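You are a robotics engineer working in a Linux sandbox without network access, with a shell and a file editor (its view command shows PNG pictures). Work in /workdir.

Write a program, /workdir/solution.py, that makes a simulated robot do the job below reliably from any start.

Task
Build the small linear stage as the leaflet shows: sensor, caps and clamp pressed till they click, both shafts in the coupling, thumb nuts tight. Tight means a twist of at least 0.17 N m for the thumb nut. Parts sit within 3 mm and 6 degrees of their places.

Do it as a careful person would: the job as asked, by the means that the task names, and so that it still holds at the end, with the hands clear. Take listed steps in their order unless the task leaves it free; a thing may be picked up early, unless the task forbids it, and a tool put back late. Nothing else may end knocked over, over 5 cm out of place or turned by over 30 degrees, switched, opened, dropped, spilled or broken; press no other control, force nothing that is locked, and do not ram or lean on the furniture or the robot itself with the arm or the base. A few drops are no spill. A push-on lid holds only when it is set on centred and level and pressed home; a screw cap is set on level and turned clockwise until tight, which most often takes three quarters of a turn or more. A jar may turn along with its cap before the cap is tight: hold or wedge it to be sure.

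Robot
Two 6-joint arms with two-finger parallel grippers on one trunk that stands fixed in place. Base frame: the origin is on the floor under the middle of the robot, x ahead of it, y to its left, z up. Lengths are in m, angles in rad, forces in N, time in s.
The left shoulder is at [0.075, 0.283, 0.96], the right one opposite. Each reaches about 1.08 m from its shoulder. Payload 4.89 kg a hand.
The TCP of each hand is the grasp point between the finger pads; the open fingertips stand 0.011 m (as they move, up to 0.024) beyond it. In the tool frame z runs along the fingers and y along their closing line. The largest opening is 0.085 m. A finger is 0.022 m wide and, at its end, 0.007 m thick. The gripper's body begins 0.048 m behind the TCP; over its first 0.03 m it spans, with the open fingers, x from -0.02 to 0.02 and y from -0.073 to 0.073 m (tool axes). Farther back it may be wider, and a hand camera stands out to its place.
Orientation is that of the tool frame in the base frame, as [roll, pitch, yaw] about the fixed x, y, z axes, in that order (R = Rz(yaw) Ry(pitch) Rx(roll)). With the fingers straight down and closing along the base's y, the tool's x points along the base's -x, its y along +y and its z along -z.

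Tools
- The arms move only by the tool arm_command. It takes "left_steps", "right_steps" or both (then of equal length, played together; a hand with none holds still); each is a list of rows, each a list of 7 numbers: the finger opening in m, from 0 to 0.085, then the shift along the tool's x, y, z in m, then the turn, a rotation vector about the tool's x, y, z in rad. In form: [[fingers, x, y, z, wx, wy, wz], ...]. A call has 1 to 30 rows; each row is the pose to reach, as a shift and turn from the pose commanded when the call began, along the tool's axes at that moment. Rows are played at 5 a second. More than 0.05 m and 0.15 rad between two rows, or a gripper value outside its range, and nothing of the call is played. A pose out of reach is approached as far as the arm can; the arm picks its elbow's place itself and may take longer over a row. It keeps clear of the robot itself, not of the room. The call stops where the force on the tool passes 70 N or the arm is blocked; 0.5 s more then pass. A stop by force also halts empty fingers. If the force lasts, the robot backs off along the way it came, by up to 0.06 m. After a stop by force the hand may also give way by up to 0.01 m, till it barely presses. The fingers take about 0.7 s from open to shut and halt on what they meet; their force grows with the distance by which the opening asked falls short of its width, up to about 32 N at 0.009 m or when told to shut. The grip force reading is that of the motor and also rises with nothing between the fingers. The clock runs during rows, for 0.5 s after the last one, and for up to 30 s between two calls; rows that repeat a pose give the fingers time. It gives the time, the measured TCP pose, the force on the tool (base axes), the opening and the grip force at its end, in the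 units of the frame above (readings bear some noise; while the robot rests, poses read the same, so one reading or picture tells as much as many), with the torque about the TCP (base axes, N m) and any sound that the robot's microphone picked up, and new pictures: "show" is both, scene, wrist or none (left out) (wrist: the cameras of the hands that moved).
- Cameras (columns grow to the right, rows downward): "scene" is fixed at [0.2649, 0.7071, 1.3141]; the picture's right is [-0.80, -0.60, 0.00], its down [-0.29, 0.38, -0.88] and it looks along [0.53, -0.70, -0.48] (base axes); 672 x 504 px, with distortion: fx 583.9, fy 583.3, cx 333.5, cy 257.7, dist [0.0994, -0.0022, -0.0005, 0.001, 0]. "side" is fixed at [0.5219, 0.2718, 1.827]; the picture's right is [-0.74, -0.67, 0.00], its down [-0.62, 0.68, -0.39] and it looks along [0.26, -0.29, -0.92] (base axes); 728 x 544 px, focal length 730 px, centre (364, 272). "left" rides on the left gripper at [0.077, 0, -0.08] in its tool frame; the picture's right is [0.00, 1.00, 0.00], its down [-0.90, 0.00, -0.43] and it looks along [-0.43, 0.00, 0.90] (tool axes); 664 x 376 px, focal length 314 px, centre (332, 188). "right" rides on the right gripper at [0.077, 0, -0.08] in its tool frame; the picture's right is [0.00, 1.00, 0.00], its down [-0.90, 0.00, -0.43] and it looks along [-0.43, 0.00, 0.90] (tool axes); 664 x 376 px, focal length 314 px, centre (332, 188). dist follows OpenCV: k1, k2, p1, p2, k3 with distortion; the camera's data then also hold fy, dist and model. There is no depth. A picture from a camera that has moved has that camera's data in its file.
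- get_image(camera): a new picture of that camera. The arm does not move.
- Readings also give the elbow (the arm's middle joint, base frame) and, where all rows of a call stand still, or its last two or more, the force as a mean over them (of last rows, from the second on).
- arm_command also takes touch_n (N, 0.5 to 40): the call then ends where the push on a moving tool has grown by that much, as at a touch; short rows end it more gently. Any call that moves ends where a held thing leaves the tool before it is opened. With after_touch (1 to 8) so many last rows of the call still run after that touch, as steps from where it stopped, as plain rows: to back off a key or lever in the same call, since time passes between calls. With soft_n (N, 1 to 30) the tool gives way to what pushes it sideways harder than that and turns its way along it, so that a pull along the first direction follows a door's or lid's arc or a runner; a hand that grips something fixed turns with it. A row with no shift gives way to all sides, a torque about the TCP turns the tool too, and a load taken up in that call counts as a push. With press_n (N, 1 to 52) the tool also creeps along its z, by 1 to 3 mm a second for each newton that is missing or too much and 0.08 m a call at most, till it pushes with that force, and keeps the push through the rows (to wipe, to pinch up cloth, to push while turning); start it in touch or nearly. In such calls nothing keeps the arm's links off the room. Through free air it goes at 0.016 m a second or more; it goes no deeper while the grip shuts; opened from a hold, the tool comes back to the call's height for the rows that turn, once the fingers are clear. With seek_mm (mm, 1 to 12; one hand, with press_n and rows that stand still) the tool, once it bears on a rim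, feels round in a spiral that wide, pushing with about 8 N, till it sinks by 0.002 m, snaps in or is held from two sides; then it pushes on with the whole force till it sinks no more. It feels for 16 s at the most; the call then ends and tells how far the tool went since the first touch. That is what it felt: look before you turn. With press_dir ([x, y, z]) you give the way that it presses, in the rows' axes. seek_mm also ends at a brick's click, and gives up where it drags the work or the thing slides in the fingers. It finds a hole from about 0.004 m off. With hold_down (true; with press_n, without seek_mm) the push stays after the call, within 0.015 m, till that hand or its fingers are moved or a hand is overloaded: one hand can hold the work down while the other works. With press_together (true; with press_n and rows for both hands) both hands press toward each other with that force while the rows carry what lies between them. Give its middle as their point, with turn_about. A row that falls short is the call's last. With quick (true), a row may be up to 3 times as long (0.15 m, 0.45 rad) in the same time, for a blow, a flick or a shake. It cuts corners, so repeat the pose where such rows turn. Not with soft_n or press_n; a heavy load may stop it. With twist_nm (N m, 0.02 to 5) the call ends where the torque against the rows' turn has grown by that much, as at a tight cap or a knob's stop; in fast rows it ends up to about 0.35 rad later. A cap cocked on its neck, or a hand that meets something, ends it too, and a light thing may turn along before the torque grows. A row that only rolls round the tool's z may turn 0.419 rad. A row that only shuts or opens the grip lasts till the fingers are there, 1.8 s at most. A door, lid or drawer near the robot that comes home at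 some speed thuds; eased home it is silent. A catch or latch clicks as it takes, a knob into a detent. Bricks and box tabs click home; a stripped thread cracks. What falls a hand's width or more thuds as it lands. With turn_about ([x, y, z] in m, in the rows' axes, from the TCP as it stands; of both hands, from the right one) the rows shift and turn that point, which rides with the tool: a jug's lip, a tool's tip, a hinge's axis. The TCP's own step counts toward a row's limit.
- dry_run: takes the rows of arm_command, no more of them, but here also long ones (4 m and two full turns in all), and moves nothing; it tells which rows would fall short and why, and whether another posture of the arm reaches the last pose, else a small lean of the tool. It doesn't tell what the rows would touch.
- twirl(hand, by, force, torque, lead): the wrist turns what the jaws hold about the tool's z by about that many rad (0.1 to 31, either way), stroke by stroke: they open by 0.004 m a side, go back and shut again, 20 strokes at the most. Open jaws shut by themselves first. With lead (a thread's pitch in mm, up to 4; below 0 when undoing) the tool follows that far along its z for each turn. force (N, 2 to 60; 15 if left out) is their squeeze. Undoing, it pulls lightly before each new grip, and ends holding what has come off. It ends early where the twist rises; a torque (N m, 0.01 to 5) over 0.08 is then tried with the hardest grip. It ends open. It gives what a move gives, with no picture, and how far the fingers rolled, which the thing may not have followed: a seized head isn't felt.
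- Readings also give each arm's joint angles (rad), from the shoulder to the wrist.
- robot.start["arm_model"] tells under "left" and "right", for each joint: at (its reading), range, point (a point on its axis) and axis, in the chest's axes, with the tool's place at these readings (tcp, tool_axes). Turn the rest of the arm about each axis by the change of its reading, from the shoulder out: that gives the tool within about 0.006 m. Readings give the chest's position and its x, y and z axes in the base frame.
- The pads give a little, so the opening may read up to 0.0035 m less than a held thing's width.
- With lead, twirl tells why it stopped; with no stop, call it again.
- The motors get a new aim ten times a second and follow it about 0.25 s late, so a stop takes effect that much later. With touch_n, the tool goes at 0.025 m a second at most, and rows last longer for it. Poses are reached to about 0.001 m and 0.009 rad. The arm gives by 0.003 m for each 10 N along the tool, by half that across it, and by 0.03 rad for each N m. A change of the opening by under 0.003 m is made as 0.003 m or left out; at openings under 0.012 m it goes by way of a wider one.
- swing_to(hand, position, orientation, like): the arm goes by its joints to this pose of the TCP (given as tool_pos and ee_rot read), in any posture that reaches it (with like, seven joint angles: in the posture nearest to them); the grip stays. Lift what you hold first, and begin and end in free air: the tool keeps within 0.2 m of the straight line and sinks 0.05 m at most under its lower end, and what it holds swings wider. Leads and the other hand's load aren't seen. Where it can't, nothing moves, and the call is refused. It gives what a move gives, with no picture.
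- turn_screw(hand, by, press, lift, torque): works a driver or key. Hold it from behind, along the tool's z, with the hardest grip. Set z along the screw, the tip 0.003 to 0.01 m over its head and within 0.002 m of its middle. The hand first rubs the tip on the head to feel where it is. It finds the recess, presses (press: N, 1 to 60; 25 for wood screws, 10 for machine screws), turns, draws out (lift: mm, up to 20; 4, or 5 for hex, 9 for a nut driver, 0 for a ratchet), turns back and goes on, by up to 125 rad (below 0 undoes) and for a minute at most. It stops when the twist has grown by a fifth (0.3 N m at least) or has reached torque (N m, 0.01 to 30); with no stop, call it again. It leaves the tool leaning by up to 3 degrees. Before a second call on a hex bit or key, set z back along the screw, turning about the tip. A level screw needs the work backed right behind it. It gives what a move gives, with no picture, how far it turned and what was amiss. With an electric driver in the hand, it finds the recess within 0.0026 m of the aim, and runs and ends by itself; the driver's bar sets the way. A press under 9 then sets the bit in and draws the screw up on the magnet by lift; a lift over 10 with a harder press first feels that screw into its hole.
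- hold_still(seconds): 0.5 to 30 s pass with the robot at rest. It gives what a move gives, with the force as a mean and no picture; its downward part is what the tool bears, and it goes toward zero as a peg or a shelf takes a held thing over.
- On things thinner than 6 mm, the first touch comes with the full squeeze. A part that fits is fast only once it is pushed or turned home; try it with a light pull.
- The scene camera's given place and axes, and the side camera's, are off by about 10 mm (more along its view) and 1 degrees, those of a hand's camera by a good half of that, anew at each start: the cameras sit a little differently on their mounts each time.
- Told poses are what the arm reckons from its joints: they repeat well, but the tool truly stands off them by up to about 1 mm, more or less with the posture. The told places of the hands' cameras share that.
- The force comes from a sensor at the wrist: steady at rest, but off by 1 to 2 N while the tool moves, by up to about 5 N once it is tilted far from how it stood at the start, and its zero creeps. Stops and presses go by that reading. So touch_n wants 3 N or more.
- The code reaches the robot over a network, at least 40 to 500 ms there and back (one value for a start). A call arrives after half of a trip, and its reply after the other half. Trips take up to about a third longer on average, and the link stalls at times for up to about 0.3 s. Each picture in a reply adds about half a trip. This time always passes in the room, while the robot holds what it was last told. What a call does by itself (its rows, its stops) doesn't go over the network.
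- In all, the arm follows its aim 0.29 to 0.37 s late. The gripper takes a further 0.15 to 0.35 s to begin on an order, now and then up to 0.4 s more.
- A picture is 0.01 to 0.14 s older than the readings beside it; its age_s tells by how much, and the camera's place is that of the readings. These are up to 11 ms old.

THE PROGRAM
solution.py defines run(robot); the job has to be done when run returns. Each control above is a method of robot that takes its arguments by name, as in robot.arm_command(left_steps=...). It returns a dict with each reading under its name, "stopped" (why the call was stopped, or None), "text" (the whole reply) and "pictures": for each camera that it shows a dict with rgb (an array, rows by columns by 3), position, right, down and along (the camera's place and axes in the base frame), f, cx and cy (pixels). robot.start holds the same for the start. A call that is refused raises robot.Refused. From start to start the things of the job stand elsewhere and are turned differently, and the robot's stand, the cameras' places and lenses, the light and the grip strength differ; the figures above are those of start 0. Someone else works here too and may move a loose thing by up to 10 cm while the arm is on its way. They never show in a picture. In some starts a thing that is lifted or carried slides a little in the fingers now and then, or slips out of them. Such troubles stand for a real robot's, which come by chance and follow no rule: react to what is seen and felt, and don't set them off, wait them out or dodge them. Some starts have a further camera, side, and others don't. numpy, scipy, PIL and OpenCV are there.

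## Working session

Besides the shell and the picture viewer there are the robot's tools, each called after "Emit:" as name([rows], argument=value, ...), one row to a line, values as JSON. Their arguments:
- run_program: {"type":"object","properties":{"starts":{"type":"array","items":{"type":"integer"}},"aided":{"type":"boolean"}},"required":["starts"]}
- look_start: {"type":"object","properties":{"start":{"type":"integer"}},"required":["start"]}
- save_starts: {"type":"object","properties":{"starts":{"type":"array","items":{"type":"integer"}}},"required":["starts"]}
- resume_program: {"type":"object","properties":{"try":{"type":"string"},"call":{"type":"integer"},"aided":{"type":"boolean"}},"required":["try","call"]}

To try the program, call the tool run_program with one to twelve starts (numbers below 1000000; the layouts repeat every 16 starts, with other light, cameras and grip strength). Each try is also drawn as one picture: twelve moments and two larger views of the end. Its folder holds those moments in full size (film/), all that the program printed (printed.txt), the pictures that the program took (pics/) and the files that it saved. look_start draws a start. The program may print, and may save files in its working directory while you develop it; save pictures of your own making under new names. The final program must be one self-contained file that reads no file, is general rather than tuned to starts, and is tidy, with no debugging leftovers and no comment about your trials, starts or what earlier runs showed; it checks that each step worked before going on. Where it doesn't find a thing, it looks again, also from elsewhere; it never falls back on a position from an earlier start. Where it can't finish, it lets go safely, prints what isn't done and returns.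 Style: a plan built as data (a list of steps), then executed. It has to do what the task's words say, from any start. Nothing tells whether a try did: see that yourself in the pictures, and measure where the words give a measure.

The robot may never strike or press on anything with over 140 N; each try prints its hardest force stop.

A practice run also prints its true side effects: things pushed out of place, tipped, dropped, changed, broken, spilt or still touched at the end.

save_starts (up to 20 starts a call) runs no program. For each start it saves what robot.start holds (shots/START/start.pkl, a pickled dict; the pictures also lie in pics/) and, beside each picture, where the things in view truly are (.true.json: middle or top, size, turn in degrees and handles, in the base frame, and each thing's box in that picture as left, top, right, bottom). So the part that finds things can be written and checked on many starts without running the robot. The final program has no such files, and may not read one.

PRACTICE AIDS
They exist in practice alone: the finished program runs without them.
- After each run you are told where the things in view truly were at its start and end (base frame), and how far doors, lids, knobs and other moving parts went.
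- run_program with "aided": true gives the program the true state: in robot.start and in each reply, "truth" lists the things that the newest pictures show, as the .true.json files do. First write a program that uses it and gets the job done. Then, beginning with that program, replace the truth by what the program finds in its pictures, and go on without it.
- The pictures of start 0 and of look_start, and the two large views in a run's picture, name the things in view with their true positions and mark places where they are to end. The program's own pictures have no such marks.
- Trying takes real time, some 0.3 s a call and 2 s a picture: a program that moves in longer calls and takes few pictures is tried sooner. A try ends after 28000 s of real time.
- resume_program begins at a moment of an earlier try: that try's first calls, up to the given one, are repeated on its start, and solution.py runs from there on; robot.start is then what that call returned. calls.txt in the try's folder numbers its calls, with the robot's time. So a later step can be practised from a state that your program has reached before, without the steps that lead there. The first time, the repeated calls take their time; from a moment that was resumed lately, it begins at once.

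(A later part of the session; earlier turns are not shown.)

```bash
cd /workdir && for s in 5002 128 124 131; do echo == $s; sed -n '/STEP slide_on motor/,$p' runs/024_start$s/log.txt | grep -E "STEP|TROUBLE|INJECT|SEATED|      at|grasp|inspect [cm]|Error" | sed -E 's/      at \[([^]]*)\].*/@\1/; s/ \| true err.*on bed/ on/; s/\| carriage.*(coupling\[[^]]*\]).*/\1/; s/ call.*//; s/  */ /g' | cut -c1-110 | awk '/^@/{printf "%s;",$0; next}{print}' ; done | cut -c1-420
```

```text
== 5002
STEP slide_on motor
 inspect motor True [779.4 -52.5 759.5][ 0. -0. -65.6] pic 41 on [-148.3 -106.4 21. ]
 grasp left w 0.042 cost 0.0 lean 30 roll -45 spare 182 stop False
@-135.3 0.3 47.6;@-129.1 0.1 47.4;@-128.2 0.1 47.4;@-126.2 0. 47.5;INJECT A
TROUBLE the motor does not slide home score 0.76 pic 45
@ -99.1 -146.5 22.2; inspect motor True [ 739.5 -100.2 759.7][ -0.1 -0.1 -59.9] pic 53 on [ -99.9 -145. 21. ]
STEP slide_on coupling
 SEATED coupling False 0.0 [-63.6 0. 46. ] pic 54 | carriage[55. 0. 20.5] screw[56. 0. 46.]
 SEATED coupling False 0.0 [-63.6 0. 46. ] pic 55 | carriage[55. 0. 20.5] screw[56. 0. 46.]
 SEATED coupling False 0.0 [-63.6 0. 46. ] pic 56 | carriage[55. 0. 20.5] screw[56. 0. 46.]
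 inspect coupling True [ 769. -150.8 757.6][ -0. -0. 116.2] pic 60 on [ -51. -117. 19.]
 grasp right w 0.021 cost 0.0 lean 0 roll -74 spare 168 stop False
@-84.3 0.2 46. ;@-64. -0.3 46.5;@-84.1 0.2 46.5;@-64.6 -0.1 46.8;@-83.9 0.1 45.7;@-76. 0.4 45.8;@-76.1 0. 45.8;@-76.2 0.1 45.6;@-76.1 0.2 45.7;@-76.1 -0.1 45.7;@-76.1 -0.1 45.7;@-76. -0.1 45.7;@-76. -0.1 45.6;@-84.5 0.1 47.9;@-64.5 -0.1 47.7;@-84.2 -0.9 46.1;@-64.9 -0.9 46.5;@-84.4 0.9 46.4;@-64.7 0.8 46.5;@-84.3 -0.8 47.1;@-75.3 -0.5 46.9;@-75.3 -0.6 47. ;@-64.3 -0.6 46.9;@-84.2 1.2 47. ;@-65.1 0.9 46.9;@-84.1 -1.3 
@ 58.3 -144.5 10.9; inspect coupling True [ 739.8 -257.3 749.9][-0. -0. -0.2] pic 94 on [ 56. -145. 11.]
 grasp right w 0.021 cost 0.0 lean 0 roll -3 spare 229 stop False
@-84.3 0.6 46.4;@-63.8 0.3 45.8; SEATED coupling True 0.85 [-62.9 0. 46. ] pic 99 coupling[-64. 0. 45.]
STEP true_up coupling
 SEATED coupling True 0.74 [-63.7 0. 46. ] pic 100 coupling[-64. 0. 45.]
 inspect motor True [740.3 -99.9 759.5][ -0.1 -0.1 -59.2] pic 101 on [-101.9 -145.1 21. ]
 grasp left w 0.042 cost 0.0 lean 30 roll -33 spare 199 stop False
@-135.2 -0.1 46.9;@-134.5 -0.6 47.2;@-116. -0.4 47.2; SEATED motor True 0.69 [-116. 0. 46.] pic 106 coupling[-61. 1. 45.]
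STEP true_up coupling
 SEATED coupling True 0.76 [-60.6 0. 46. ] pic 107 coupling[-61. 1. 45.]
@-64.8 -0.1 46.2; SEATED coupling True 0.8 [-64.7 0. 46. ] pic 109 coupling[-65. 1. 45.]
STEP true_up motor
 SEATED motor True 0.85 [-115.9 0. 46. ] pic 110 coupling[-65. 1. 45.]
== 128
STEP slide_on motor
 inspect motor True [684.2 -43.1 760.9][ -0. -0.1 -78.6] pic 36 on [ 14.6 -197.3 21. ]
 grasp left w 0.042 cost 0.0 lean 0 roll -53 spare 164 stop False
@-135.6 -0. 46.8;@-116.3 -0.8 46.6;INJECT A
TROUBLE the motor does not slide home score 0.8 pic 40
@ 62.3 -140.2 23.4; inspect motor True [740.5 -89.8 760.5][-0. -0. 0.2] pic 46 on [ 59.5 -141. 21. ]
STEP slide_on coupling
 SEATED coupling True 0.78 [-60.6 0. 46. ] pic 47 coupling[-61. -0.1 45. ]
STEP true_up coupling
 SEATED coupling True 0.77 [-60.6 0. 46. ] pic 48 coupling[-61. -0.1 45. ]
@-64.2 -0. 45.7; SEATED coupling True 0.83 [-63.9 0. 46. ] pic 50 coupling[-64. 0.9 45. ]
 inspect motor True [740.2 -89.9 760.3][-0. -0.1 0.1] pic 51 on [ 59.5 -141. 21. ]
 grasp left w 0.042 cost 0.0 lean 0 roll 29 spare 92 stop False
@-135.2 -0. 46.8;@-115.5 0.2 46.7; SEATED motor True 0.84 [-115.8 0. 46. ] pic 56 coupling[-64. -0.2 45. ]
STEP true_up coupling
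 SEATED coupling True 0.8 [-63.6 0. 46. ] pic 57 coupling[-64. -0.2 45. ]
STEP true_up motor
 SEATED motor True 0.88 [-116.1 0. 46. ] pic 58 coupling[-64. -0.2 45. ]
== 124
STEP slide_on motor
 inspect motor True [720.1 243.3 760.8][ 0. 0. -80.4] pic 40 on [-397.4 -138.5 21. ]
 grasp left w 0.042 cost 0.0 lean 15 roll -84 spare 277 stop False
@-135.5 0.5 53. ;@-135.6 0.2 48.1;@-134.9 0. 50.2;@-134.9 0.2 49.7;@-134.5 -0. 50.2;@-134.7 0.1 48.9;@-135.1 0.1 51. ;@-135.4 -0.1 50.4;@-134.4 0.3 84.4;@-134.6 0.4 84.2;@-134.7 0.3 49.1;@-135.5 -0.8 50.8;@-135.6 -1. 47. ;@-129.2 -0.6 48.2;@-128.3 -0.9 48.1;@-127.2 -0.3 48.6;@-123.9 -0.8 48. ;@-123.4 -0.7 48. ;@-120.2 -0.7 48.2;@-119.9 -0.9 48.2;@-119.1 -0.8 48.2;TROUBLE the motor does not slide home score 0.59 pic 4
@ -71.2 -143.6 20.7; inspect motor True [719.7 -89.3 761.6][ 0. -0.1 -60.1] pic 57 on [ -70.4 -143.8 21. ]
STEP slide_on coupling
 SEATED coupling False 0.09 [-64.3 0. 46. ] pic 58 coupling[-72. -1.7 38. ]
 SEATED coupling False 0.35 [-64.3 0. 46. ] pic 59 coupling[-72. -1.7 38. ]
 SEATED coupling False 0.22 [-64.3 0. 46. ] pic 60 coupling[-72. -1.7 38. ]
 inspect coupling True [862.1 -85.6 778.7][ 89.9 -16. -65.5] pic 63 on [-72. -1.7 38. ]
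 grasp right w 0.021 cost 0.09 lean 8 roll -72 spare 90 stop [711. 124.8 769.1] 30
@-79.6 -11.8 37.8;@-79.6 -11.7 37.8;@-79.5 -11.7 37.8;TROUBLE the coupling is stuck score 0.45 pic 64
 inspect coupling True [851.4 -78.6 779.1][ -61.8 -144.9 -52.6] pic 70 on [-70.3 -4.3 38. ]
 grasp right w 0.021 cost 0.18 lean 27 roll -67 spare 175 stop [730.3 124.4 770.4] 30
@-77.6 -7.6 38.3;@-80.5 -8.9 38.4;@-80.6 -8.5 38.4;@-80.7 -9.1 38.3;TROUBLE the coupling is stuck score 0.43 pic 71
 inspect coupling False [846.5 -69.1 779.8][ -62.1 -144.9 -52.6] pic 77 on [-71.4 -3. 38. ]
 inspect coupling True [847.2 -68.8 779.5][ -1.8 30.5 -43.6] pic 84 on [-71.4 -3. 38. ]
 grasp right w 0.021 cost 0.0 lean 4 roll -64 spare 70 stop [731.6 125.2 767.8] 30
TROUBLE the fingers did not close on the coupling as they should score 0.42 pic 85
 inspect coupling False [847.4 -69. 779.5][ -1.8 30.5 -43.6] pic 89 on [-70.5 -4.1 38. ]
 inspect coupling True [847.2 -68.9 776.3][ 69.3 -68.7 -20.3] pic 94 on [-70.5 -4.1 38. ]
 grasp right w 0.021 cost 0.18 lean 32 roll -81 spare 98 stop False
@-67.2 -2.2 34.7;@-67.1 -2. 34.8;@-67. -2. 34.8;TROUBLE the coupling is stuck score 0.8 pic 95
 inspect coupling False [848.5 -73.1 776.4][ 74.9 128.9 -12.2] pic 99 on [-70.5 -4.1 38. ]
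 inspect coupling True [846. -70.3 779.6][ 27.5 -20.9 138.1] pic 106 on [-70.5 -4.1 38. ]
 grasp left w 0.021 cost 0.0 lean 34 roll -27 spare 42 stop [730.3 130. 767.8] 30
@-77.3 -4.4 39.5;@-82.1 -4.5 40.4;@-82.2 -4. 40.5;@-81.5 -4.1 39.3;TROUBLE the coupling is stuck score 0.38 pic 107
 inspect coupling True [848.3 -58.8 778.1][-66.9 -23.5 101.5] pic 113 on [-72.2 -1. 38. ]
 grasp right w 0.021 cost 0.0 lean 40 roll 84 spare 108 stop False
@-77.5 -9.5 38. ;@-78.2 -9.7 38.3;@-78.4 -9.8 38.2;TROUBLE the coupling is stuck score 0.77 pic 114
 inspect coupling True [839.4 -54.8 777.8][-55.4 -6.7 100.3] pic 118 on [-72.4 -0.4 37. ]
 grasp right w 0.021 cost 0.0 lean 27 roll -94 spare 125 stop False
@-76.3 -5.4 36.9;@-78.3 -8.2 37.8;@-78.8 -7.8 38.2;@-79. -8.2 38.2;TROUBLE the coupling is stuck score 0.67 pic 119
 inspect coupling False [829.9 -49.8 779.5][-44.2 5.9 98.3] pic 123 on [-71.7 -0. 37. ]
 inspect coupling True [830.7 -51. 777.6][50.8 91.8 40.6] pic 128 on [-71.7 -0. 37. ]
 grasp right w 0.021 cost 0.18 lean 43 roll 87 spare 140 stop False
@-77.9 -7.9 37.8;@-78.6 -8.4 38.2;@-78.8 -9. 37.8;TROUBLE the coupling is stuck score 0.81 pic 129
 inspect coupling False [820. -46. 779.1][-50.4 -2.3 100. ] pic 133 on [-72. 0.5 38. ]
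 inspect coupling False [822.1 -45.4 775.5][ -75.6 -106.3 -108.9] pic 140 on [-72. 0.5 38. ]
 inspect coupling True [820.1 -46.7 780.3][-78.8 -44.7 99.7] pic 144 on [-72. 0.5 38. ]
 grasp left w 0.021 cost 0.0 lean 41 roll -50 spare 184 stop False
@-77.1 -1.7 43.9;TROUBLE the coupling slipped out of the fingers score 0.56 pic 145
TROUBLE the left arm was stopped: stopped in row 3 (left hand): the held thing left the tool; the commanded po
 inspect motor True [719.9 -89.1 761.7][ 0. -0.1 -60. ] pic 149 on [ -47.5 -108.9 21. ]
STEP slide_on coupling
 inspect coupling True [825.1 -47.3 777.8][-65.1 -20.4 101.5] pic 152 on [-72.7 1.4 38. ]
 grasp right w 0.021 cost 0.0 lean 26 roll -94 spare 133 stop False
@-79.3 -8.4 38. ;@-79. -8. 38.5;@-79.1 -8.6 37.6;TROUBLE the coupling is stuck score 0.67 pic 153
 inspect coupling False [814.1 -42.3 779. ][ -6. -41. -73.7] pic 157 on [-72.2 0.8 38. ]
 inspect coupling True [814.3 -42.7 779.1][-10.1 -79.3 89.3] pic 164 on [-72.2 0.8 38. ]
 grasp right w 0.021 cost 0.09 lean 15 roll -67 spare 35 stop False
TROUBLE the fingers did not close on the coupling as they should score 0.36 pic 165
 inspect coupling True [814.2 -41.6 775.2][ 97.9 -84.8 -15.3] pic 169 on [-71.6 -1.4 38. ]
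 grasp right w 0.021 cost 0.0 lean 6 roll -93 spare 62 stop False
@-64.9 -25.3 35.4;@-64.7 -24.6 36.1;@-64.6 -24.8 35.3;TROUBLE the coupling is stuck score 0.54 pic 170
 inspect coupling True [792.5 -54.8 779.7][ 52.8 10.6 -53.1] pic 176 on [-71.8 -0.2 38. ]
 grasp left w 0.021 cost 0.0 lean 1 roll -20 spare 49 stop [710.3 130. 767.8] 30
TROUBLE the fingers did not close on the coupling as they should score 0.44 pic 177
 inspect coupling True [791.1 -56.1 779.6][-18.3 29.6 -31.3] pic 181 on [-71.4 -2.4 38. ]
 grasp right w 0.021 cost 0.0 lean 23 roll 120 spare 157 stop [726.8 118.1 764.7] 45
@-74.8 -5.9 39.2;@-75.8 -7.3 39.5;@-73.6 -3.8 38.2;TROUBLE the coupling is stuck score 0.45 pic 182
 inspect coupling False [788.9 -54.7 779.4][ 26.1 -13. 139.2] pic 186 on [-69.8 -3.9 38. ]
 inspect coupling True [788.6 -55.4 779.9][-43.3 9.9 135.3] pic 192 on [-69.8 -3.9 38. ]
 grasp left w 0.021 cost 0.0 lean 34 roll -15 spare 190 stop False
@-72.7 -14.8 38.7;@-84.6 -0. 46.7;@-64.6 0.4 46. ; SEATED coupling False 0.28 [-64.3 0. 46. ] pic 197 coupling[-60.5 3.9 31. ]
 SEATED coupling False 0.32 [-64.3 0. 46. ] pic 198 coupling[-60.5 3.9 31. ]
 SEATED coupling False 0.41 [-64.3 0. 46. ] pic 199 coupling[-60.5 3.9 31. ]
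 SEATED coupling False 0.21 [-64.3 0. 46. ] pic 200 coupling[-60.5 3.9 31. ]
TROUBLE the coupling does not sit in its place score 0.21 pic 200
 inspect coupling True [793.8 -64.4 771.9][-59. -80.3 83.8] pic 206 on [-60.5 3.9 31. ]
 grasp left w 0.021 cost 0.09 lean 2 roll -48 spare 40 stop False
@-84.2 -0.4 46.2;@-64.2 -0.3 46.6; SEATED coupling False 0.15 [-64.3 0. 46. ] pic 211 coupling[-63.9 -0.3 31. ]
 SEATED coupling False 0.31 [-64.3 0. 46. ] pic 212 coupling[-63.9 -0.3 31. ]
 SEATED coupling False 0.39 [-64.3 0. 46. ] pic 213 coupling[-63.9 -0.3 31. ]
 SEATED coupling False 0.16 [-64.3 0. 46. ] pic 214 coupling[-63.9 -0.3 31. ]
TROUBLE the coupling does not sit in its place score 0.16 pic 214
 inspect coupling True [788.7 -63.7 772.4][-31.7 -37.8 103. ] pic 220 on [-63.9 -0.3 31. ]
 grasp left w 0.021 cost 0.0 lean 4 roll -49 spare 52 stop False
TROUBLE the fingers did not close on the coupling as they should score 0.67 pic 221
 inspect coupling True [788.6 -63.7 772.6][104.5 143.1 -2. ] pic 227 on [-63.9 -0.3 31. ]
 grasp left w 0.021 cost 1.31 lean 20 roll -36 spare 49 stop [724.3 127. 771.2] 15
@-268.1 -8. 11.1; inspect coupling True [721.2 132.1 751. ][ 43.9 169.2 22.3] pic 230 on [-270. -7.4 11. ]
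 grasp left w 0.021 cost 0.0 lean 0 roll -16 spare 206 stop False
@-84.2 -0.3 46.6;@-79.9 0.3 47.1;@-79.6 0.5 47.4;@-79.4 0. 47.2;@-79. 0.7 47.2;@-78.5 0.8 47.7;@-78.6 0.4 47.2;@-77.9 0.6 47.5;@-77.1 0.2 47.3;@-84.5 0.1 47.3;@-79. 0.2 47.5;@-78.2 0.6 48. ;@-78.6 0.6 47.8;@-78.9 -0. 47.7;@-77.9 0.2 47.8;@-78.2 0.3 48.3;@-78. 0.7 47.9;@-77.9 0.3 47.9;@-84.3 0.2 45. ;@-79.4 0. 45.1;@-78.9 0.4 45.2;@-78.1 0.9 45.1;@-78.6 0.8 45.2;@-77.9 0.9 45.6;@-78.2 1.1 45.2;@-78.4 0.8 45.4;@-77.6 0
TROUBLE the bed is nowhere to be seen score 0.02 pic 259
TROUBLE the bed is nowhere to be seen score 0.02 pic 269
TROUBLE the bed is nowhere to be seen score 0.02 pic 279
TROUBLE the bed is nowhere to be seen score 0.02 pic 289
TROUBLE the bed is nowhere to be seen score 0.02 pic 299
TROUBLE the bed is nowhere to be seen score 0.02 pic 309
TROUBLE the bed is nowhere to be seen score 0.02 pic 319
TROUBLE the bed is nowhere to be seen score 0.02 pic 329
TROUBLE the bed is nowhere to be seen score 0.02 pic 339
== 131
STEP slide_on motor
 inspect motor True [728.8 299.2 761.3][ 0.1 0. -153.7] pic 38 on [-286. -82.8 21. ]
 grasp left w 0.042 cost 0.0 lean 0 roll 24 spare 232 stop False
@-135.1 0.6 49.7;@-134.9 0.6 49.2;@-135.8 0.1 49.2;@-135.2 0.6 48.6;@-135.1 0.6 48.1;@-135.6 0.1 49.2;@-126.9 0.1 48.3;@-126.5 0.2 48.3;@-125.1 0.3 48.1;@-123.9 0.3 48.1;@-120.4 0. 47.9;@-119. 0.1 47.6;TROUBLE the motor does not slide home score 0.55 pic 46
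TROUBLE the bed is nowhere to be seen score 0.01 pic 55
@ 3.5 -117.3 21.3; inspect motor True [700.5 -0.3 761.7][ 0. 0.1 120. ] pic 60 on [ 3.9 -117.1 21. ]
STEP slide_on coupling
 SEATED coupling False 0.11 [-64.3 0. 46. ] pic 61 coupling[-78.9 8.4 35. ]
 SEATED coupling False 0.14 [-64.3 0. 46. ] pic 62 coupling[-78.9 8.4 35. ]
 SEATED coupling False 0.1 [-64.3 0. 46. ] pic 63 coupling[-78.9 8.4 35. ]
 inspect coupling True [823.8 83.7 776.3][61.1 60.7 74.9] pic 66 on [-78.9 8.4 35. ]
 grasp left w 0.021 cost 0.0 lean 4 roll -75 spare 72 stop False
@-84.2 0. 46.8;@-64.7 -0. 45.8; SEATED coupling True 0.71 [-64. 0. 46.] pic 71 coupling[-64. 0.1 45. ]
STEP true_up coupling
 SEATED coupling True 0.68 [-64.2 0. 46. ] pic 72 coupling[-64. 0.1 45. ]
 inspect motor True [700.7 -0.3 761.4][ 0.1 0.1 120.1] pic 73 on [ 3.9 -117.1 21. ]
 grasp left w 0.042 cost 0.0 lean 0 roll -36 spare 142 stop False
@-135.6 0.5 46.2;@-115.6 0.5 45.8; SEATED motor True 0.16 [-116. 0. 46.] pic 78 coupling[-61. 0.1 46. ]
STEP true_up coupling
 SEATED coupling True 0.69 [-60.8 0. 46. ] pic 79 coupling[-61. 0.1 46. ]
@-63.7 0.3 46. ; SEATED coupling True 0.71 [-64.7 0. 46. ] pic 81 coupling[-65. 0.1 46. ]
STEP true_up motor
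 SEATED motor True 0.93 [-116. 0. 46.] pic 82 coupling[-65. 0.1 46. ]
```

```bash
cd /workdir && sed -n '/pic 60 /,$p' runs/024_start5002/log.txt | grep -E "held_in|load pic|withdraw" | head -9 | sed 's/  */ /g' | cut -c1-170; echo; sed -n '/pic 230 /,$p' runs/024_start124/log.txt | grep -E "TROUBLE|load pic|heard|   bed|inspect" | head -32 | sed 's/  */ /g; s/true err//' | cut -c1-150; grep -n heard runs/024_start124/log.txt | sed 's/F .*{/{/; s/  */ /g' | cut -c1-80
```

```text
 withdraw [ 6. -10.4 0.5]
 load pic 62 score 0.68 d [ 2.4 -0. -1.7] [ 0. 8.9 -0.1] w 0.022 | true err [-0. -1. 0.4] tilt 98 on bed [-83. 0. 112.]
 load pic 63 score 0.65 d [ 2.7 -0. -2.2] [-0. 8.5 -0.1] w 0.022 | true err [-0.4 -1.5 0.5] tilt 89 on bed [-85. 1. 46.]
 load pic 64 score 0.55 d [0.9 0. 0.4] [-0. 0.2 0. ] w 0.022 | true err [-0.1 0.5 -2.4] tilt 90 on bed [-65. 0. 46.]
 held_in_place False [-66.1 -0.4 43.9][ 12.7 0.3 179.5] spare 60
 load pic 65 score 0.68 d [ 2.7 -0. -2.2] [ 0. 8.5 -0.1] w 0.022 | true err [-0.4 -1.3 0.1] tilt 90 on bed [-85. 1. 46.]
 load pic 66 score 0.55 d [ 0.9 -0. 0.4] [-0. 0.2 0. ] w 0.022 | true err [ 0.1 1.3 -2.1] tilt 90 on bed [-65. 0. 46.]
 held_in_place False [-66.8 0. 44.2][ 12.6 0.2 179. ] spare 60
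 load pic 67 score 0.67 d [ 2.8 -0.1 -2.3] [ 0. 8.5 -0.1] w 0.022 | true err [ 0.1 -1.9 0.5] tilt 90 on bed [-85. 0. 46.]

 inspect coupling True [721.2 132.1 751. ][ 43.9 169.2 22.3] pic 230 |  [0.2 0.1 0. ] tilt 90 on bed [-270. -7.4 11. ]
 load pic 232 score 0.78 d [ 0.1 -0.1 0. ] [ 0. 0.4 -0.1] w 0.0213 |  [-0.1 0.3 -0.3] tilt 90 on bed [-84.8 -0.2 111. ]
 bed True 0.61 d [ 0.6 -0. -1.3][0. 0.1 0.1] |  [ 0.7 -0. -0.5] tilt 0
 load pic 233 score 0.69 d [ 0.3 -0. -0.2] [ 0. -0. 0.1] w 0.0213 |  [ 0.5 0.3 -0.1] tilt 89 on bed [-84.8 -0.2 46. ]
 bed True 0.63 d [-0.2 -0.1 0.8][-0.1 -0. 0. ] |  [0.6 0.1 0.3] tilt 0
 load pic 234 score 0.7 d [ 0.3 -0. -0.2] [ 0. -0.3 0.1] w 0.0213 |  [-0.2 0. -0. ] tilt 90 on bed [-87. -0.6 46. ]
 bed True 0.63 d [ 2.1 -0.1 -0.1][ 0. -0. -0.] |  [0.2 0.1 0.2] tilt 0
 load pic 235 score 0.76 d [ 0.2 -0. -0.2] [0. 0.2 0. ] w 0.0213 |  [-0.1 -0.1 0.2] tilt 90 on bed [-84.8 -0.2 47. ]
 bed True 0.63 d [ 0.1 -0.3 0.1][-0. -0. -0.1] |  [-0.1 -0.2 0.3] tilt 0
 load pic 236 score 0.69 d [ 0.3 -0. -0.2] [0. 0. 0.1] w 0.0213 |  [0.5 0.5 0.2] tilt 89 on bed [-85.1 -1.2 47. ]
 bed True 0.62 d [0.8 0.2 0.1][-0. 0. -0.] |  [0.3 0.1 0.5] tilt 0
 load pic 237 score 0.69 d [ 0.2 0. -0.1] [-0. 0.1 0.1] w 0.0213 |  [ 0.6 -0.4 0.2] tilt 90 on bed [-85.7 0.1 45. ]
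 bed True 0.64 d [ 1.3 -0.1 0.2][ 0. -0.1 0. ] |  [ 0.6 -0.2 0.6] tilt 0
 load pic 238 score 0.69 d [ 0.2 -0. -0.2] [0. 0.1 0. ] w 0.0213 |  [ 0.2 -0.3 0.4] tilt 89 on bed [-84.8 -0.2 48. ]
 bed True 0.64 d [-0.1 0. 0. ][-0. 0. 0.] |  [ 0.7 -0.1 0.7] tilt 0
 load pic 239 score 0.7 d [ 0.3 -0. -0.1] [-0. -0.5 0.1] w 0.0213 |  [0.1 0.5 0.2] tilt 89 on bed [-84.5 0.7 48. ]
 bed True 0.62 d [ 0.9 -0. -0.1][ 0.1 -0. -0.1] |  [0.9 0. 0.5] tilt 0
 load pic 240 score 0.7 d [ 0.2 0. -0.1] [0. 0.1 0.1] w 0.0213 |  [ 0.3 -0.2 0.5] tilt 90 on bed [-84.8 -0.2 46. ]
 bed True 0.65 d [ 0.4 -0.2 -0.1][0. 0. 0.] |  [-0.2 -0.5 0.4] tilt 0
 load pic 241 score 0.7 d [ 0.3 0. -0.1] [-0. -0.3 0.1] w 0.0213 |  [0.4 0.4 0.5] tilt 90 on bed [-86.3 -1.8 46. ]
 bed True 0.63 d [ 1.9 -0.1 -0. ][-0. 0.1 -0.1] |  [ 0.2 -0.3 0.4] tilt 0
 load pic 242 score 0.69 d [ 0.2 0. -0.1] [ 0. -0. 0.1] w 0.0213 |  [ 0.2 -0.3 0.3] tilt 90 on bed [-84.5 0.7 47. ]
 bed True 0.62 d [ 0.2 -0.2 0.4][-0. -0. -0.] |  [ 0.1 -0.6 0.8] tilt 0
 load pic 243 score 0.7 d [ 0.2 0. -0.1] [0. 0.1 0.1] w 0.0213 |  [0. 0.4 0.6] tilt 90 on bed [-84.5 0.7 47. ]
 bed True 0.63 d [ 0.9 -0.2 -0.1][ 0. -0. 0.] |  [ 0.2 -0.4 0.6] tilt 0
 load pic 244 score 0.68 d [ 0.3 -0. -0.2] [ 0. -0.5 0. ] w 0.0213 |  [ 0.7 -0.2 0.2] tilt 90 on bed [-86. -0.9 47. ]
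 bed True 0.64 d [ 2.1 0. -0.3][-0. 0.1 -0.1] |  [ 0.8 -0.4 0.3] tilt 0
 load pic 245 score 0.7 d [ 0.3 -0. -0.2] [0. 0.1 0.1] w 0.0213 |  [0.3 0.5 0.3] tilt 90 on bed [-83.2 1.4 45. ]
 bed True 0.68 d [-0.2 0. 0.1][ 0. -0.1 0.1] |  [ 0.8 -0.3 0.4] tilt 0
 load pic 246 score 0.7 d [ 0.2 0. -0.1] [0. 0.2 0.1] w 0.0213 |  [-0. 0.5 0.4] tilt 90 on bed [-84.5 0.7 45. ]
 bed True 0.63 d [ 1.6 -0. -0. ][ 0. 0. -0.] |  [ 0.2 -0.8 0.4] tilt 0
 bed True 0.63 d [-0.3 -0.2 -0.3][-0. 0.2 -0.1] |  [-0. -0.6 0.1] tilt 0
39: # 70 r {'touch_n': 26} {'heard': 'snap'}
55: # 101 r {'touch_n': 26} {'heard': 'snap'}
340: # 580 r {} {'heard': 'pop'}
359: # 615 l {'touch_n': 7} {'heard': 'pop'}
```

```bash
cd /workdir && wc -l dev/src/*.py && cat dev/mk.sh && cat dev/src/60_steps.py
```

```text
   90 dev/src/00_head.py
  142 dev/src/10_solids.py
  103 dev/src/15_models.py
  121 dev/src/17_kinds.py
  117 dev/src/20_view.py
  296 dev/src/25_fit.py
  157 dev/src/30_arm.py
  203 dev/src/40_cell.py
  264 dev/src/50_grasp.py
  379 dev/src/60_steps.py
 1872 total
cd /workdir; cat dev/src/*.py dev/trace.py $1 > solution.py; python3 -c "compile(open('solution.py').read(),'s','exec')"
# ---------------------------------------------------------------- fitting the parts

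TRIES = 10
TWIST = 0.25
BED_SEEN_AGAIN = np.array([0.005, 0.005, 0.0005, 0.002, 0.002, 0.03])
ON_BED = np.array([0.003, 0.0005, 0.0002, 0.01, 0.02, 0.02])
ALONG_BED = np.array([0.003, 0.00003, 0.00003, 0.001, 0.001, 0.001])
FEELING = MM * np.array([(0.3, 0), (1.2, 0), (-0.6, 0), (2.1, 0), (0.3, 0.9), (0.3, -0.9),
                         (1.2, 0.9), (1.2, -0.9), (-0.6, 0.9), (-0.6, -0.9), (3, 0), (-1.5, 0)])


@dataclass(frozen=True)
class Step:
    """What is done with which part, its seat on the bed, and how far above and before the seat it starts (mm).

    upsets are the steps whose work a miss of this one may undo.
    """
    action: object
    part: str
    place: tuple
    above: float = 0
    before: float = 0
    most_lean: float = 32 * DEG
    most_force: float = 5
    upsets: tuple = ()

    @property
    def seat(self):
        return pose(np.array(self.place) * MM)

    @property
    def offset(self):
        return np.array([-self.before, 0, self.above]) * MM


def measure_bed(cell, view):
    """Measures the bed's pose anew. Returns whether the view shows it near where it was."""
    shape, others = cell.bed.kind.shape, cell.bodies(cell.bed)
    for reach in (6, 14):
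        place = fit(shape, cell.bed.place, [view], others, BED_SEEN_AGAIN, reach=reach)
        if judge(shape, place, [view], others, enough=0.08) > 0.38:
            cell.bed.place = place
            return True
    return False


def measure_seat(cell, thing, view):
    """Measures where along the bed a fitted part sits. Returns whether the view shows it sitting properly."""
    if not measure_bed(cell, view):
        cell.find(cell.bed)
        return False
    shape, bed = thing.kind.shape, cell.bed.place
    others = [(cell.stage(thing), bed), *cell.bodies(cell.bed)]
    places = [fit(shape, bed @ shifted(thing.seat, x * MM * X), [view], others, spread, bed[:3, :3])
              for x, spread in ((0, ALONG_BED), (0, ON_BED), (-4, ON_BED), (4, ON_BED))]
    score, place = max(((judge(shape, place, [view], others), place) for place in places), key=first_of)
    seat = shifted(thing.seat, (carry(inverse(bed), place[:3, 3]) - thing.seat[:3, 3]) * X)
    if score < 0.45 or np.greater(gap(place, bed @ seat), (2.2 * MM, 5 * DEG)).any():
        return False
    cell.join(thing, seat)
    return True


def seen_in_place(cell, thing):
    """Whether a look from one side or another shows a fitted part sitting properly."""
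    views = (cell.look_at(thing.kind.shape, cell.bed.place @ thing.seat, turn * DEG) for turn in (0, 60, -60))
    return any(measure_seat(cell, thing, view) for view in views)


def held_in_place(cell, hand, step):
    """Whether a look shows the load in its seat."""
    view = hand.look()
    measure_bed(cell, view)
    measure_load(cell, hand, view)
    return np.less(hand.load.kind.gap(hand.load.place, cell.bed.place @ step.seat), (3.5 * MM, 4 * DEG)).all()


def holds_fast(hand):
    """Whether the load withstands a light pull."""
    return all(hand.push(7 * MM * Z, force, step=0.5 * MM) for force in (4, 5))


def let_go(cell, hand, seat):
    """Leaves the load in this seat."""
    cell.join(hand.load, seat)
    hand.release()


def let_go_and_check(cell, hand, step):
    """Leaves the load in its seat and makes sure by a look that it stays there."""
    thing = hand.load
    let_go(cell, hand, step.seat)
    if not (measure_seat(cell, thing, hand.look()) or seen_in_place(cell, thing)):
        cell.separate(thing)
        raise Trouble(f"the {step.part} does not sit in its place")


def seat_for(cell, hand, step):
    """The step's seat, turned the way that suits the hand's hold on the part."""
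    def awkward(seat):
        tool = cell.bed.place @ seat @ inverse(hand.held)
        return 10 * lean_of(tool) + abs(hand.arm.posture(tool)[2])

    seats = sorted((step.seat @ symmetry for symmetry in hand.load.kind.symmetries), key=awkward)
    for seat in seats:
        tool = cell.bed.place @ seat @ inverse(hand.held)
        if lean_of(tool) < step.most_lean + 2 * DEG and cell.free(hand, tool, hand.opening + SPARE_OPENING, 0, hand.load):
            return seat
    raise Trouble(f"the hand cannot bring the {step.part} to its place as it holds it")


def line_up(cell, hand, step, offset):
    """Brings the load to this offset from its seat, measuring load and bed in the same pictures."""
    def goal():
        return cell.bed.place @ shifted(seat_for(cell, hand, step), offset) @ inverse(hand.held)

    if gap(goal(), hand.aim)[0] > 5 * MM:
        cell.travel(hand, cell.raised(hand, goal()))
    for _ in range(5):
        view = hand.look()
        measure_load(cell, hand, view)
        if not measure_bed(cell, view):
            raise Trouble("the bed is no longer where it was")
        tool = goal()
        if not cell.passable(hand, [tool]):
            raise Trouble("the way down to the bed is not free")
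        off = gap(tool, hand.tool)[0]
        hand.move(tool)
        if off < 2.5 * MM and gap(tool, hand.tool)[0] < MM:
            return
    raise Trouble(f"the {step.part} does not stay in line")


def end_holds(cell, step):
    """The holds with which the step's part can be fitted."""
    thing = cell.things[step.part]
    options = choices(cell, [grasp for grasp in thing.kind.grasps if grasp.fits])
    for offset in (step.offset, np.zeros(3)):
        options = list(holds(cell, thing, cell.bed.place @ shifted(step.seat, offset), options, 8, step.most_lean))
    return options


def draw_bed_nearer(cell, step):
    """Slides the bed across the table, as little as will bring the step's seat well into reach."""
    bed, shape, others = cell.bed, cell.bed.kind.shape, cell.bodies(cell.bed)
    cell.find(bed)
    starts, origin = list(holds(cell, bed, bed.place, choices(cell, bed.kind.grasps))), bed.place
    changes = [np.array([x * MM, y * MM, 0, 0, 0, turn * DEG])
               for x, y, turn in product(range(-15, -160, -15), (0, -25, 25), (0, -8, 8, -16, 16))]
    for change in sorted(changes, key=lambda change: np.linalg.norm(change[:3]) + 0.2 * abs(change[5])):
        goal = nudged(origin, change)
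        if any(touches((shape, nudged(origin, share * change)), body, share * 8 * MM)
               for share in np.linspace(1, 0.2, 5) for body in others):
            continue
        end = next(holds(cell, bed, goal, starts), None)
        bed.place = shifted(goal, 0.012 * X)
        enough, bed.place = end and end_holds(cell, step), origin
        if enough:
            take_hold(cell, bed, end._replace(tool=origin @ end.grasp.tool))
            end.hand.move(end.tool, step=3 * MM)
            end.hand.release()
            cell.find(bed)
            if end_holds(cell, step):
                return
            break
    raise Trouble(f"no hand gets at the place of the {step.part}")


def approaches(cell, step):
    """Fetches the step's part and lines it up; after each miss, draws it back and lines it up a little differently.

    Yields the hand and the place that the part is to be pushed to. A part that already lies in its place,
    or on the last stretch to it, is first tried from there.
    """
    thing = cell.things[step.part]
    if thing.seat is not None and seen_in_place(cell, thing):
        return
    cell.separate(thing)
    if step.upsets and thing.doubted:
        cell.find(thing)
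        if not touches(thing.body, cell.bed.body, 5 * MM):
            for earlier in step.upsets:
                see_through(cell, earlier)
    if not end_holds(cell, step):
        draw_bed_nearer(cell, step)
    hand = fetch(cell, thing, end_holds(cell, step))
    stretch = [cell.bed.place @ shifted(step.seat, share * step.offset * X) for share in (0, 0.5, 1)]
    if any(np.less(thing.kind.gap(thing.place, place), (7.5 * MM, 8 * DEG)).all() for place in stretch):
        yield hand, cell.bed.place @ step.seat
    lift(cell, hand)
    for first, second in FEELING:
        across = (seat_for(cell, hand, step) @ inverse(hand.held))[:3, 1]
        aside = first * (Z if step.before else np.cross(Z, across)) + second * across
        line_up(cell, hand, step, aside + step.offset)
        start, thing.sound = hand.aim, ""
        yield hand, cell.bed.place @ shifted(step.seat, aside)
        withdraw(hand, start[:3, 3] - hand.aim[:3, 3])
    raise Trouble(f"the {step.part} does not go into its place")


def set_on(cell, step):
    """Lets a part down onto its seat."""
    for hand, place in approaches(cell, step):
        if set_down(hand, place) and held_in_place(cell, hand, step):
            return let_go_and_check(cell, hand, step)


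def click_in(cell, step):
    """Presses a part down till it clicks; where no click is heard, a light pull tells whether it is fast.

    A two-faced part that has fallen, and goes down without becoming fast, is taken to be upside down.
    """
    thing = cell.things[step.part]
    for hand, place in approaches(cell, step):
        if set_down(hand, place) or thing.sound in CLICKS:
            for force in (26, 38):
                lower(hand, place, force)
                if thing.sound in CLICKS:
                    return let_go(cell, hand, step.seat)
            if holds_fast(hand):
                return let_go_and_check(cell, hand, step)
            withdraw(hand, 0.01 * Z)
            if thing.fell and thing.kind.two_faced and not thing.sound:
                hand.taken, hand.held = hand.taken @ DOWN, hand.held @ DOWN
                raise Trouble(f"the {step.part} does not click this way up")


def slide(hand, place, way, forces):
    """Pushes the load along a way, harder after each stop, till it is abreast of a place. Returns how far short it stays."""
    def short():
        return way @ (place[:3, 3] - hand.load.place[:3, 3])

    for force in forces:
        if not hand.push(way * short(), force, step=MM) or short() < 0.7 * MM:
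            break
    return short()


def slide_on(cell, step):
    """Lets a part down to the height of the screw and slides it along the bed onto the shaft."""
    for hand, place in approaches(cell, step):
        if slide(hand, place, -Z, (6, 12, 18)) < 1.5 * MM:
            start, forces = hand.aim, [step.most_force * share / 18 for share in range(11, 19)]
            if slide(hand, place, cell.bed.place[:3, 0], forces) < 2 * MM and held_in_place(cell, hand, step):
                return let_go_and_check(cell, hand, step)
            hand.move(start, step=2 * MM)
            if step.upsets:
                withdraw(hand, step.offset * Z)
                raise Trouble(f"the {step.part} does not slide home")


def true_up(cell, step):
    """Slides a fitted part along the bed to its place, if it has wandered off."""
    thing = cell.things[step.part]
    for _ in range(6):
        cell.join(thing, step.seat)
        if not seen_in_place(cell, thing):
            break
        off = step.seat[0, 3] - thing.seat[0, 3]
        if abs(off) < 1.3 * MM:
            return
        cell.separate(thing)
        options = choices(cell, [grasp for grasp in thing.kind.grasps if grasp.fits])
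        for hold in islice(holds(cell, thing, thing.place, options, 15), 1):
            take_hold(cell, thing, hold)
            hold.hand.push(off * cell.bed.place[:3, 0], 5, step=0.5 * MM)
            let_go(cell, hold.hand, step.seat)
    raise Trouble(f"the {step.part} does not sit in its place")


def start_thread(cell, step):
    """Sets a thumb nut on its stud and turns it till a light pull shows that the thread has taken."""
    for hand, place in approaches(cell, step):
        if 3 * MM < lower(hand, place, 4) < 9 * MM:
            nut, angle = hand.aim @ hand.held, hand.arm.posture(hand.aim)[2] + 155 * DEG
            rows = [nut @ pose(-1.5 * MM * Z, -share * angle * Z) @ inverse(hand.held) for share in np.linspace(0, 1, 27)]
            hand.play([*rows, shifted(rows[-1], MM * Z)], twist_nm=0.1)
            seat = inverse(cell.bed.place) @ hand.load.place
            if holds_fast(hand):
                return let_go(cell, hand, seat)


def tighten(cell, step):
    """Turns a thumb nut down till it is tight."""
    thing = cell.things[step.part]
    place = cell.bed.place @ thing.seat
    for _, hand, grasp, tool in islice(holds(cell, thing, place, choices(cell, thing.kind.grasps), 15, step.most_lean), 1):
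        hand.grip = grasp.opening
        cell.travel(hand, shifted(tool, 0.03 * Z))
        if hand.edge_to(tool[:3, 3], 6):
            for _ in range(6):
                if hand.twirl(by=31, torque=TWIST, lead=1.0) < 1.3 and "torque asked" in hand.stopped:
                    cell.join(thing, step.seat)
                    hand.release()
                    if measure_seat(cell, thing, hand.look()) or seen_in_place(cell, thing):
                        return
                    raise Trouble(f"the {step.part} is not down on the plate")
        hand.release()
    raise Trouble(f"the {step.part} does not get tight")


# ---------------------------------------------------------------- the plan

def clear_hands(cell):
    """Lays down whatever is held on a clear spot of the table, after a look whether the bed has moved."""
    for hand in cell.hands:
        if hand.load is cell.bed:
            hand.release()
        elif hand.load:
            with suppress(Trouble):
                cell.find(cell.bed)
        if hand.load:
            lay_aside(cell, hand)


def see_through(cell, step):
    """Tries a step, afresh after each trouble, till it is done."""
    for tries in range(1, TRIES + 1):
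        try:
            clear_hands(cell)
            if tries > 1 or cell.bed.place is None:
                cell.find(cell.bed)
            return step.action(cell, step)
        except Trouble as trouble:
            cell.things[step.part].doubted = True
            if tries == TRIES:
                raise
            print(f"Trying again: {trouble}.")


def retire(cell):
    """Lets go of what is held, where it is borne, and takes the hands clear."""
    with suppress(Exception):
        clear_hands(cell)
    for hand in cell.hands:
        with suppress(Trouble):
            if hand.load:
                hand.push((TABLE_Z - hand.aim[2, 3]) * Z, 4)
                hand.release()
            cell.travel(hand, hand.home)


FIT_COUPLING = Step(slide_on, "coupling", (-64.3, 0, 46), before=20)
CENTRE_COUPLING = Step(true_up, "coupling", (-64.3, 0, 46))
PLAN = [
    Step(click_in, "sensor", (*SOCKET, 35.2), above=13),
    Step(set_on, "carriage", (55, 0, 20.7), above=12),
    Step(set_on, "screw", (55, 0, 46), above=28),
    Step(click_in, "first cap", (BLOCKS_X[0], 0, 58.5), above=13),
    Step(click_in, "second cap", (BLOCKS_X[1], 0, 58.5), above=13),
    FIT_COUPLING,
    Step(slide_on, "motor", (-116, 0, 46), above=56, before=19, most_force=9, upsets=(FIT_COUPLING, CENTRE_COUPLING)),
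    CENTRE_COUPLING,
    Step(true_up, "motor", (-116, 0, 46)),
    Step(click_in, "clamp", (POSTS_X, 0, 75.3), above=13),
    Step(true_up, "carriage", (55, 0, 20.7)),
    Step(set_on, "plate", (55, 0, 62.7), above=21),
    Step(start_thread, "first nut", (37, -20, 77), above=11, most_lean=2 * DEG),
    Step(tighten, "first nut", (37, -20, 77), most_lean=4 * DEG),
    Step(true_up, "plate", (55, 0, 62.7)),
    Step(start_thread, "second nut", (73, 20, 77), above=11, most_lean=2 * DEG),
    Step(tighten, "second nut", (73, 20, 77), most_lean=4 * DEG),
    Step(true_up, "plate", (55, 0, 62.7)),
    CENTRE_COUPLING,
]


def run(robot):
    cell = Cell(robot, [step.part for step in PLAN])
    steps = list(PLAN)
    try:
        cell.survey()
        while steps:
            see_through(cell, steps[0])
            steps.pop(0)
        print("The linear stage is built.")
    except Exception as trouble:
        print(f"Stopped: {trouble}. Not done:", ", ".join(f"{step.part} ({step.action.__name__})" for step in steps))
    retire(cell)
```

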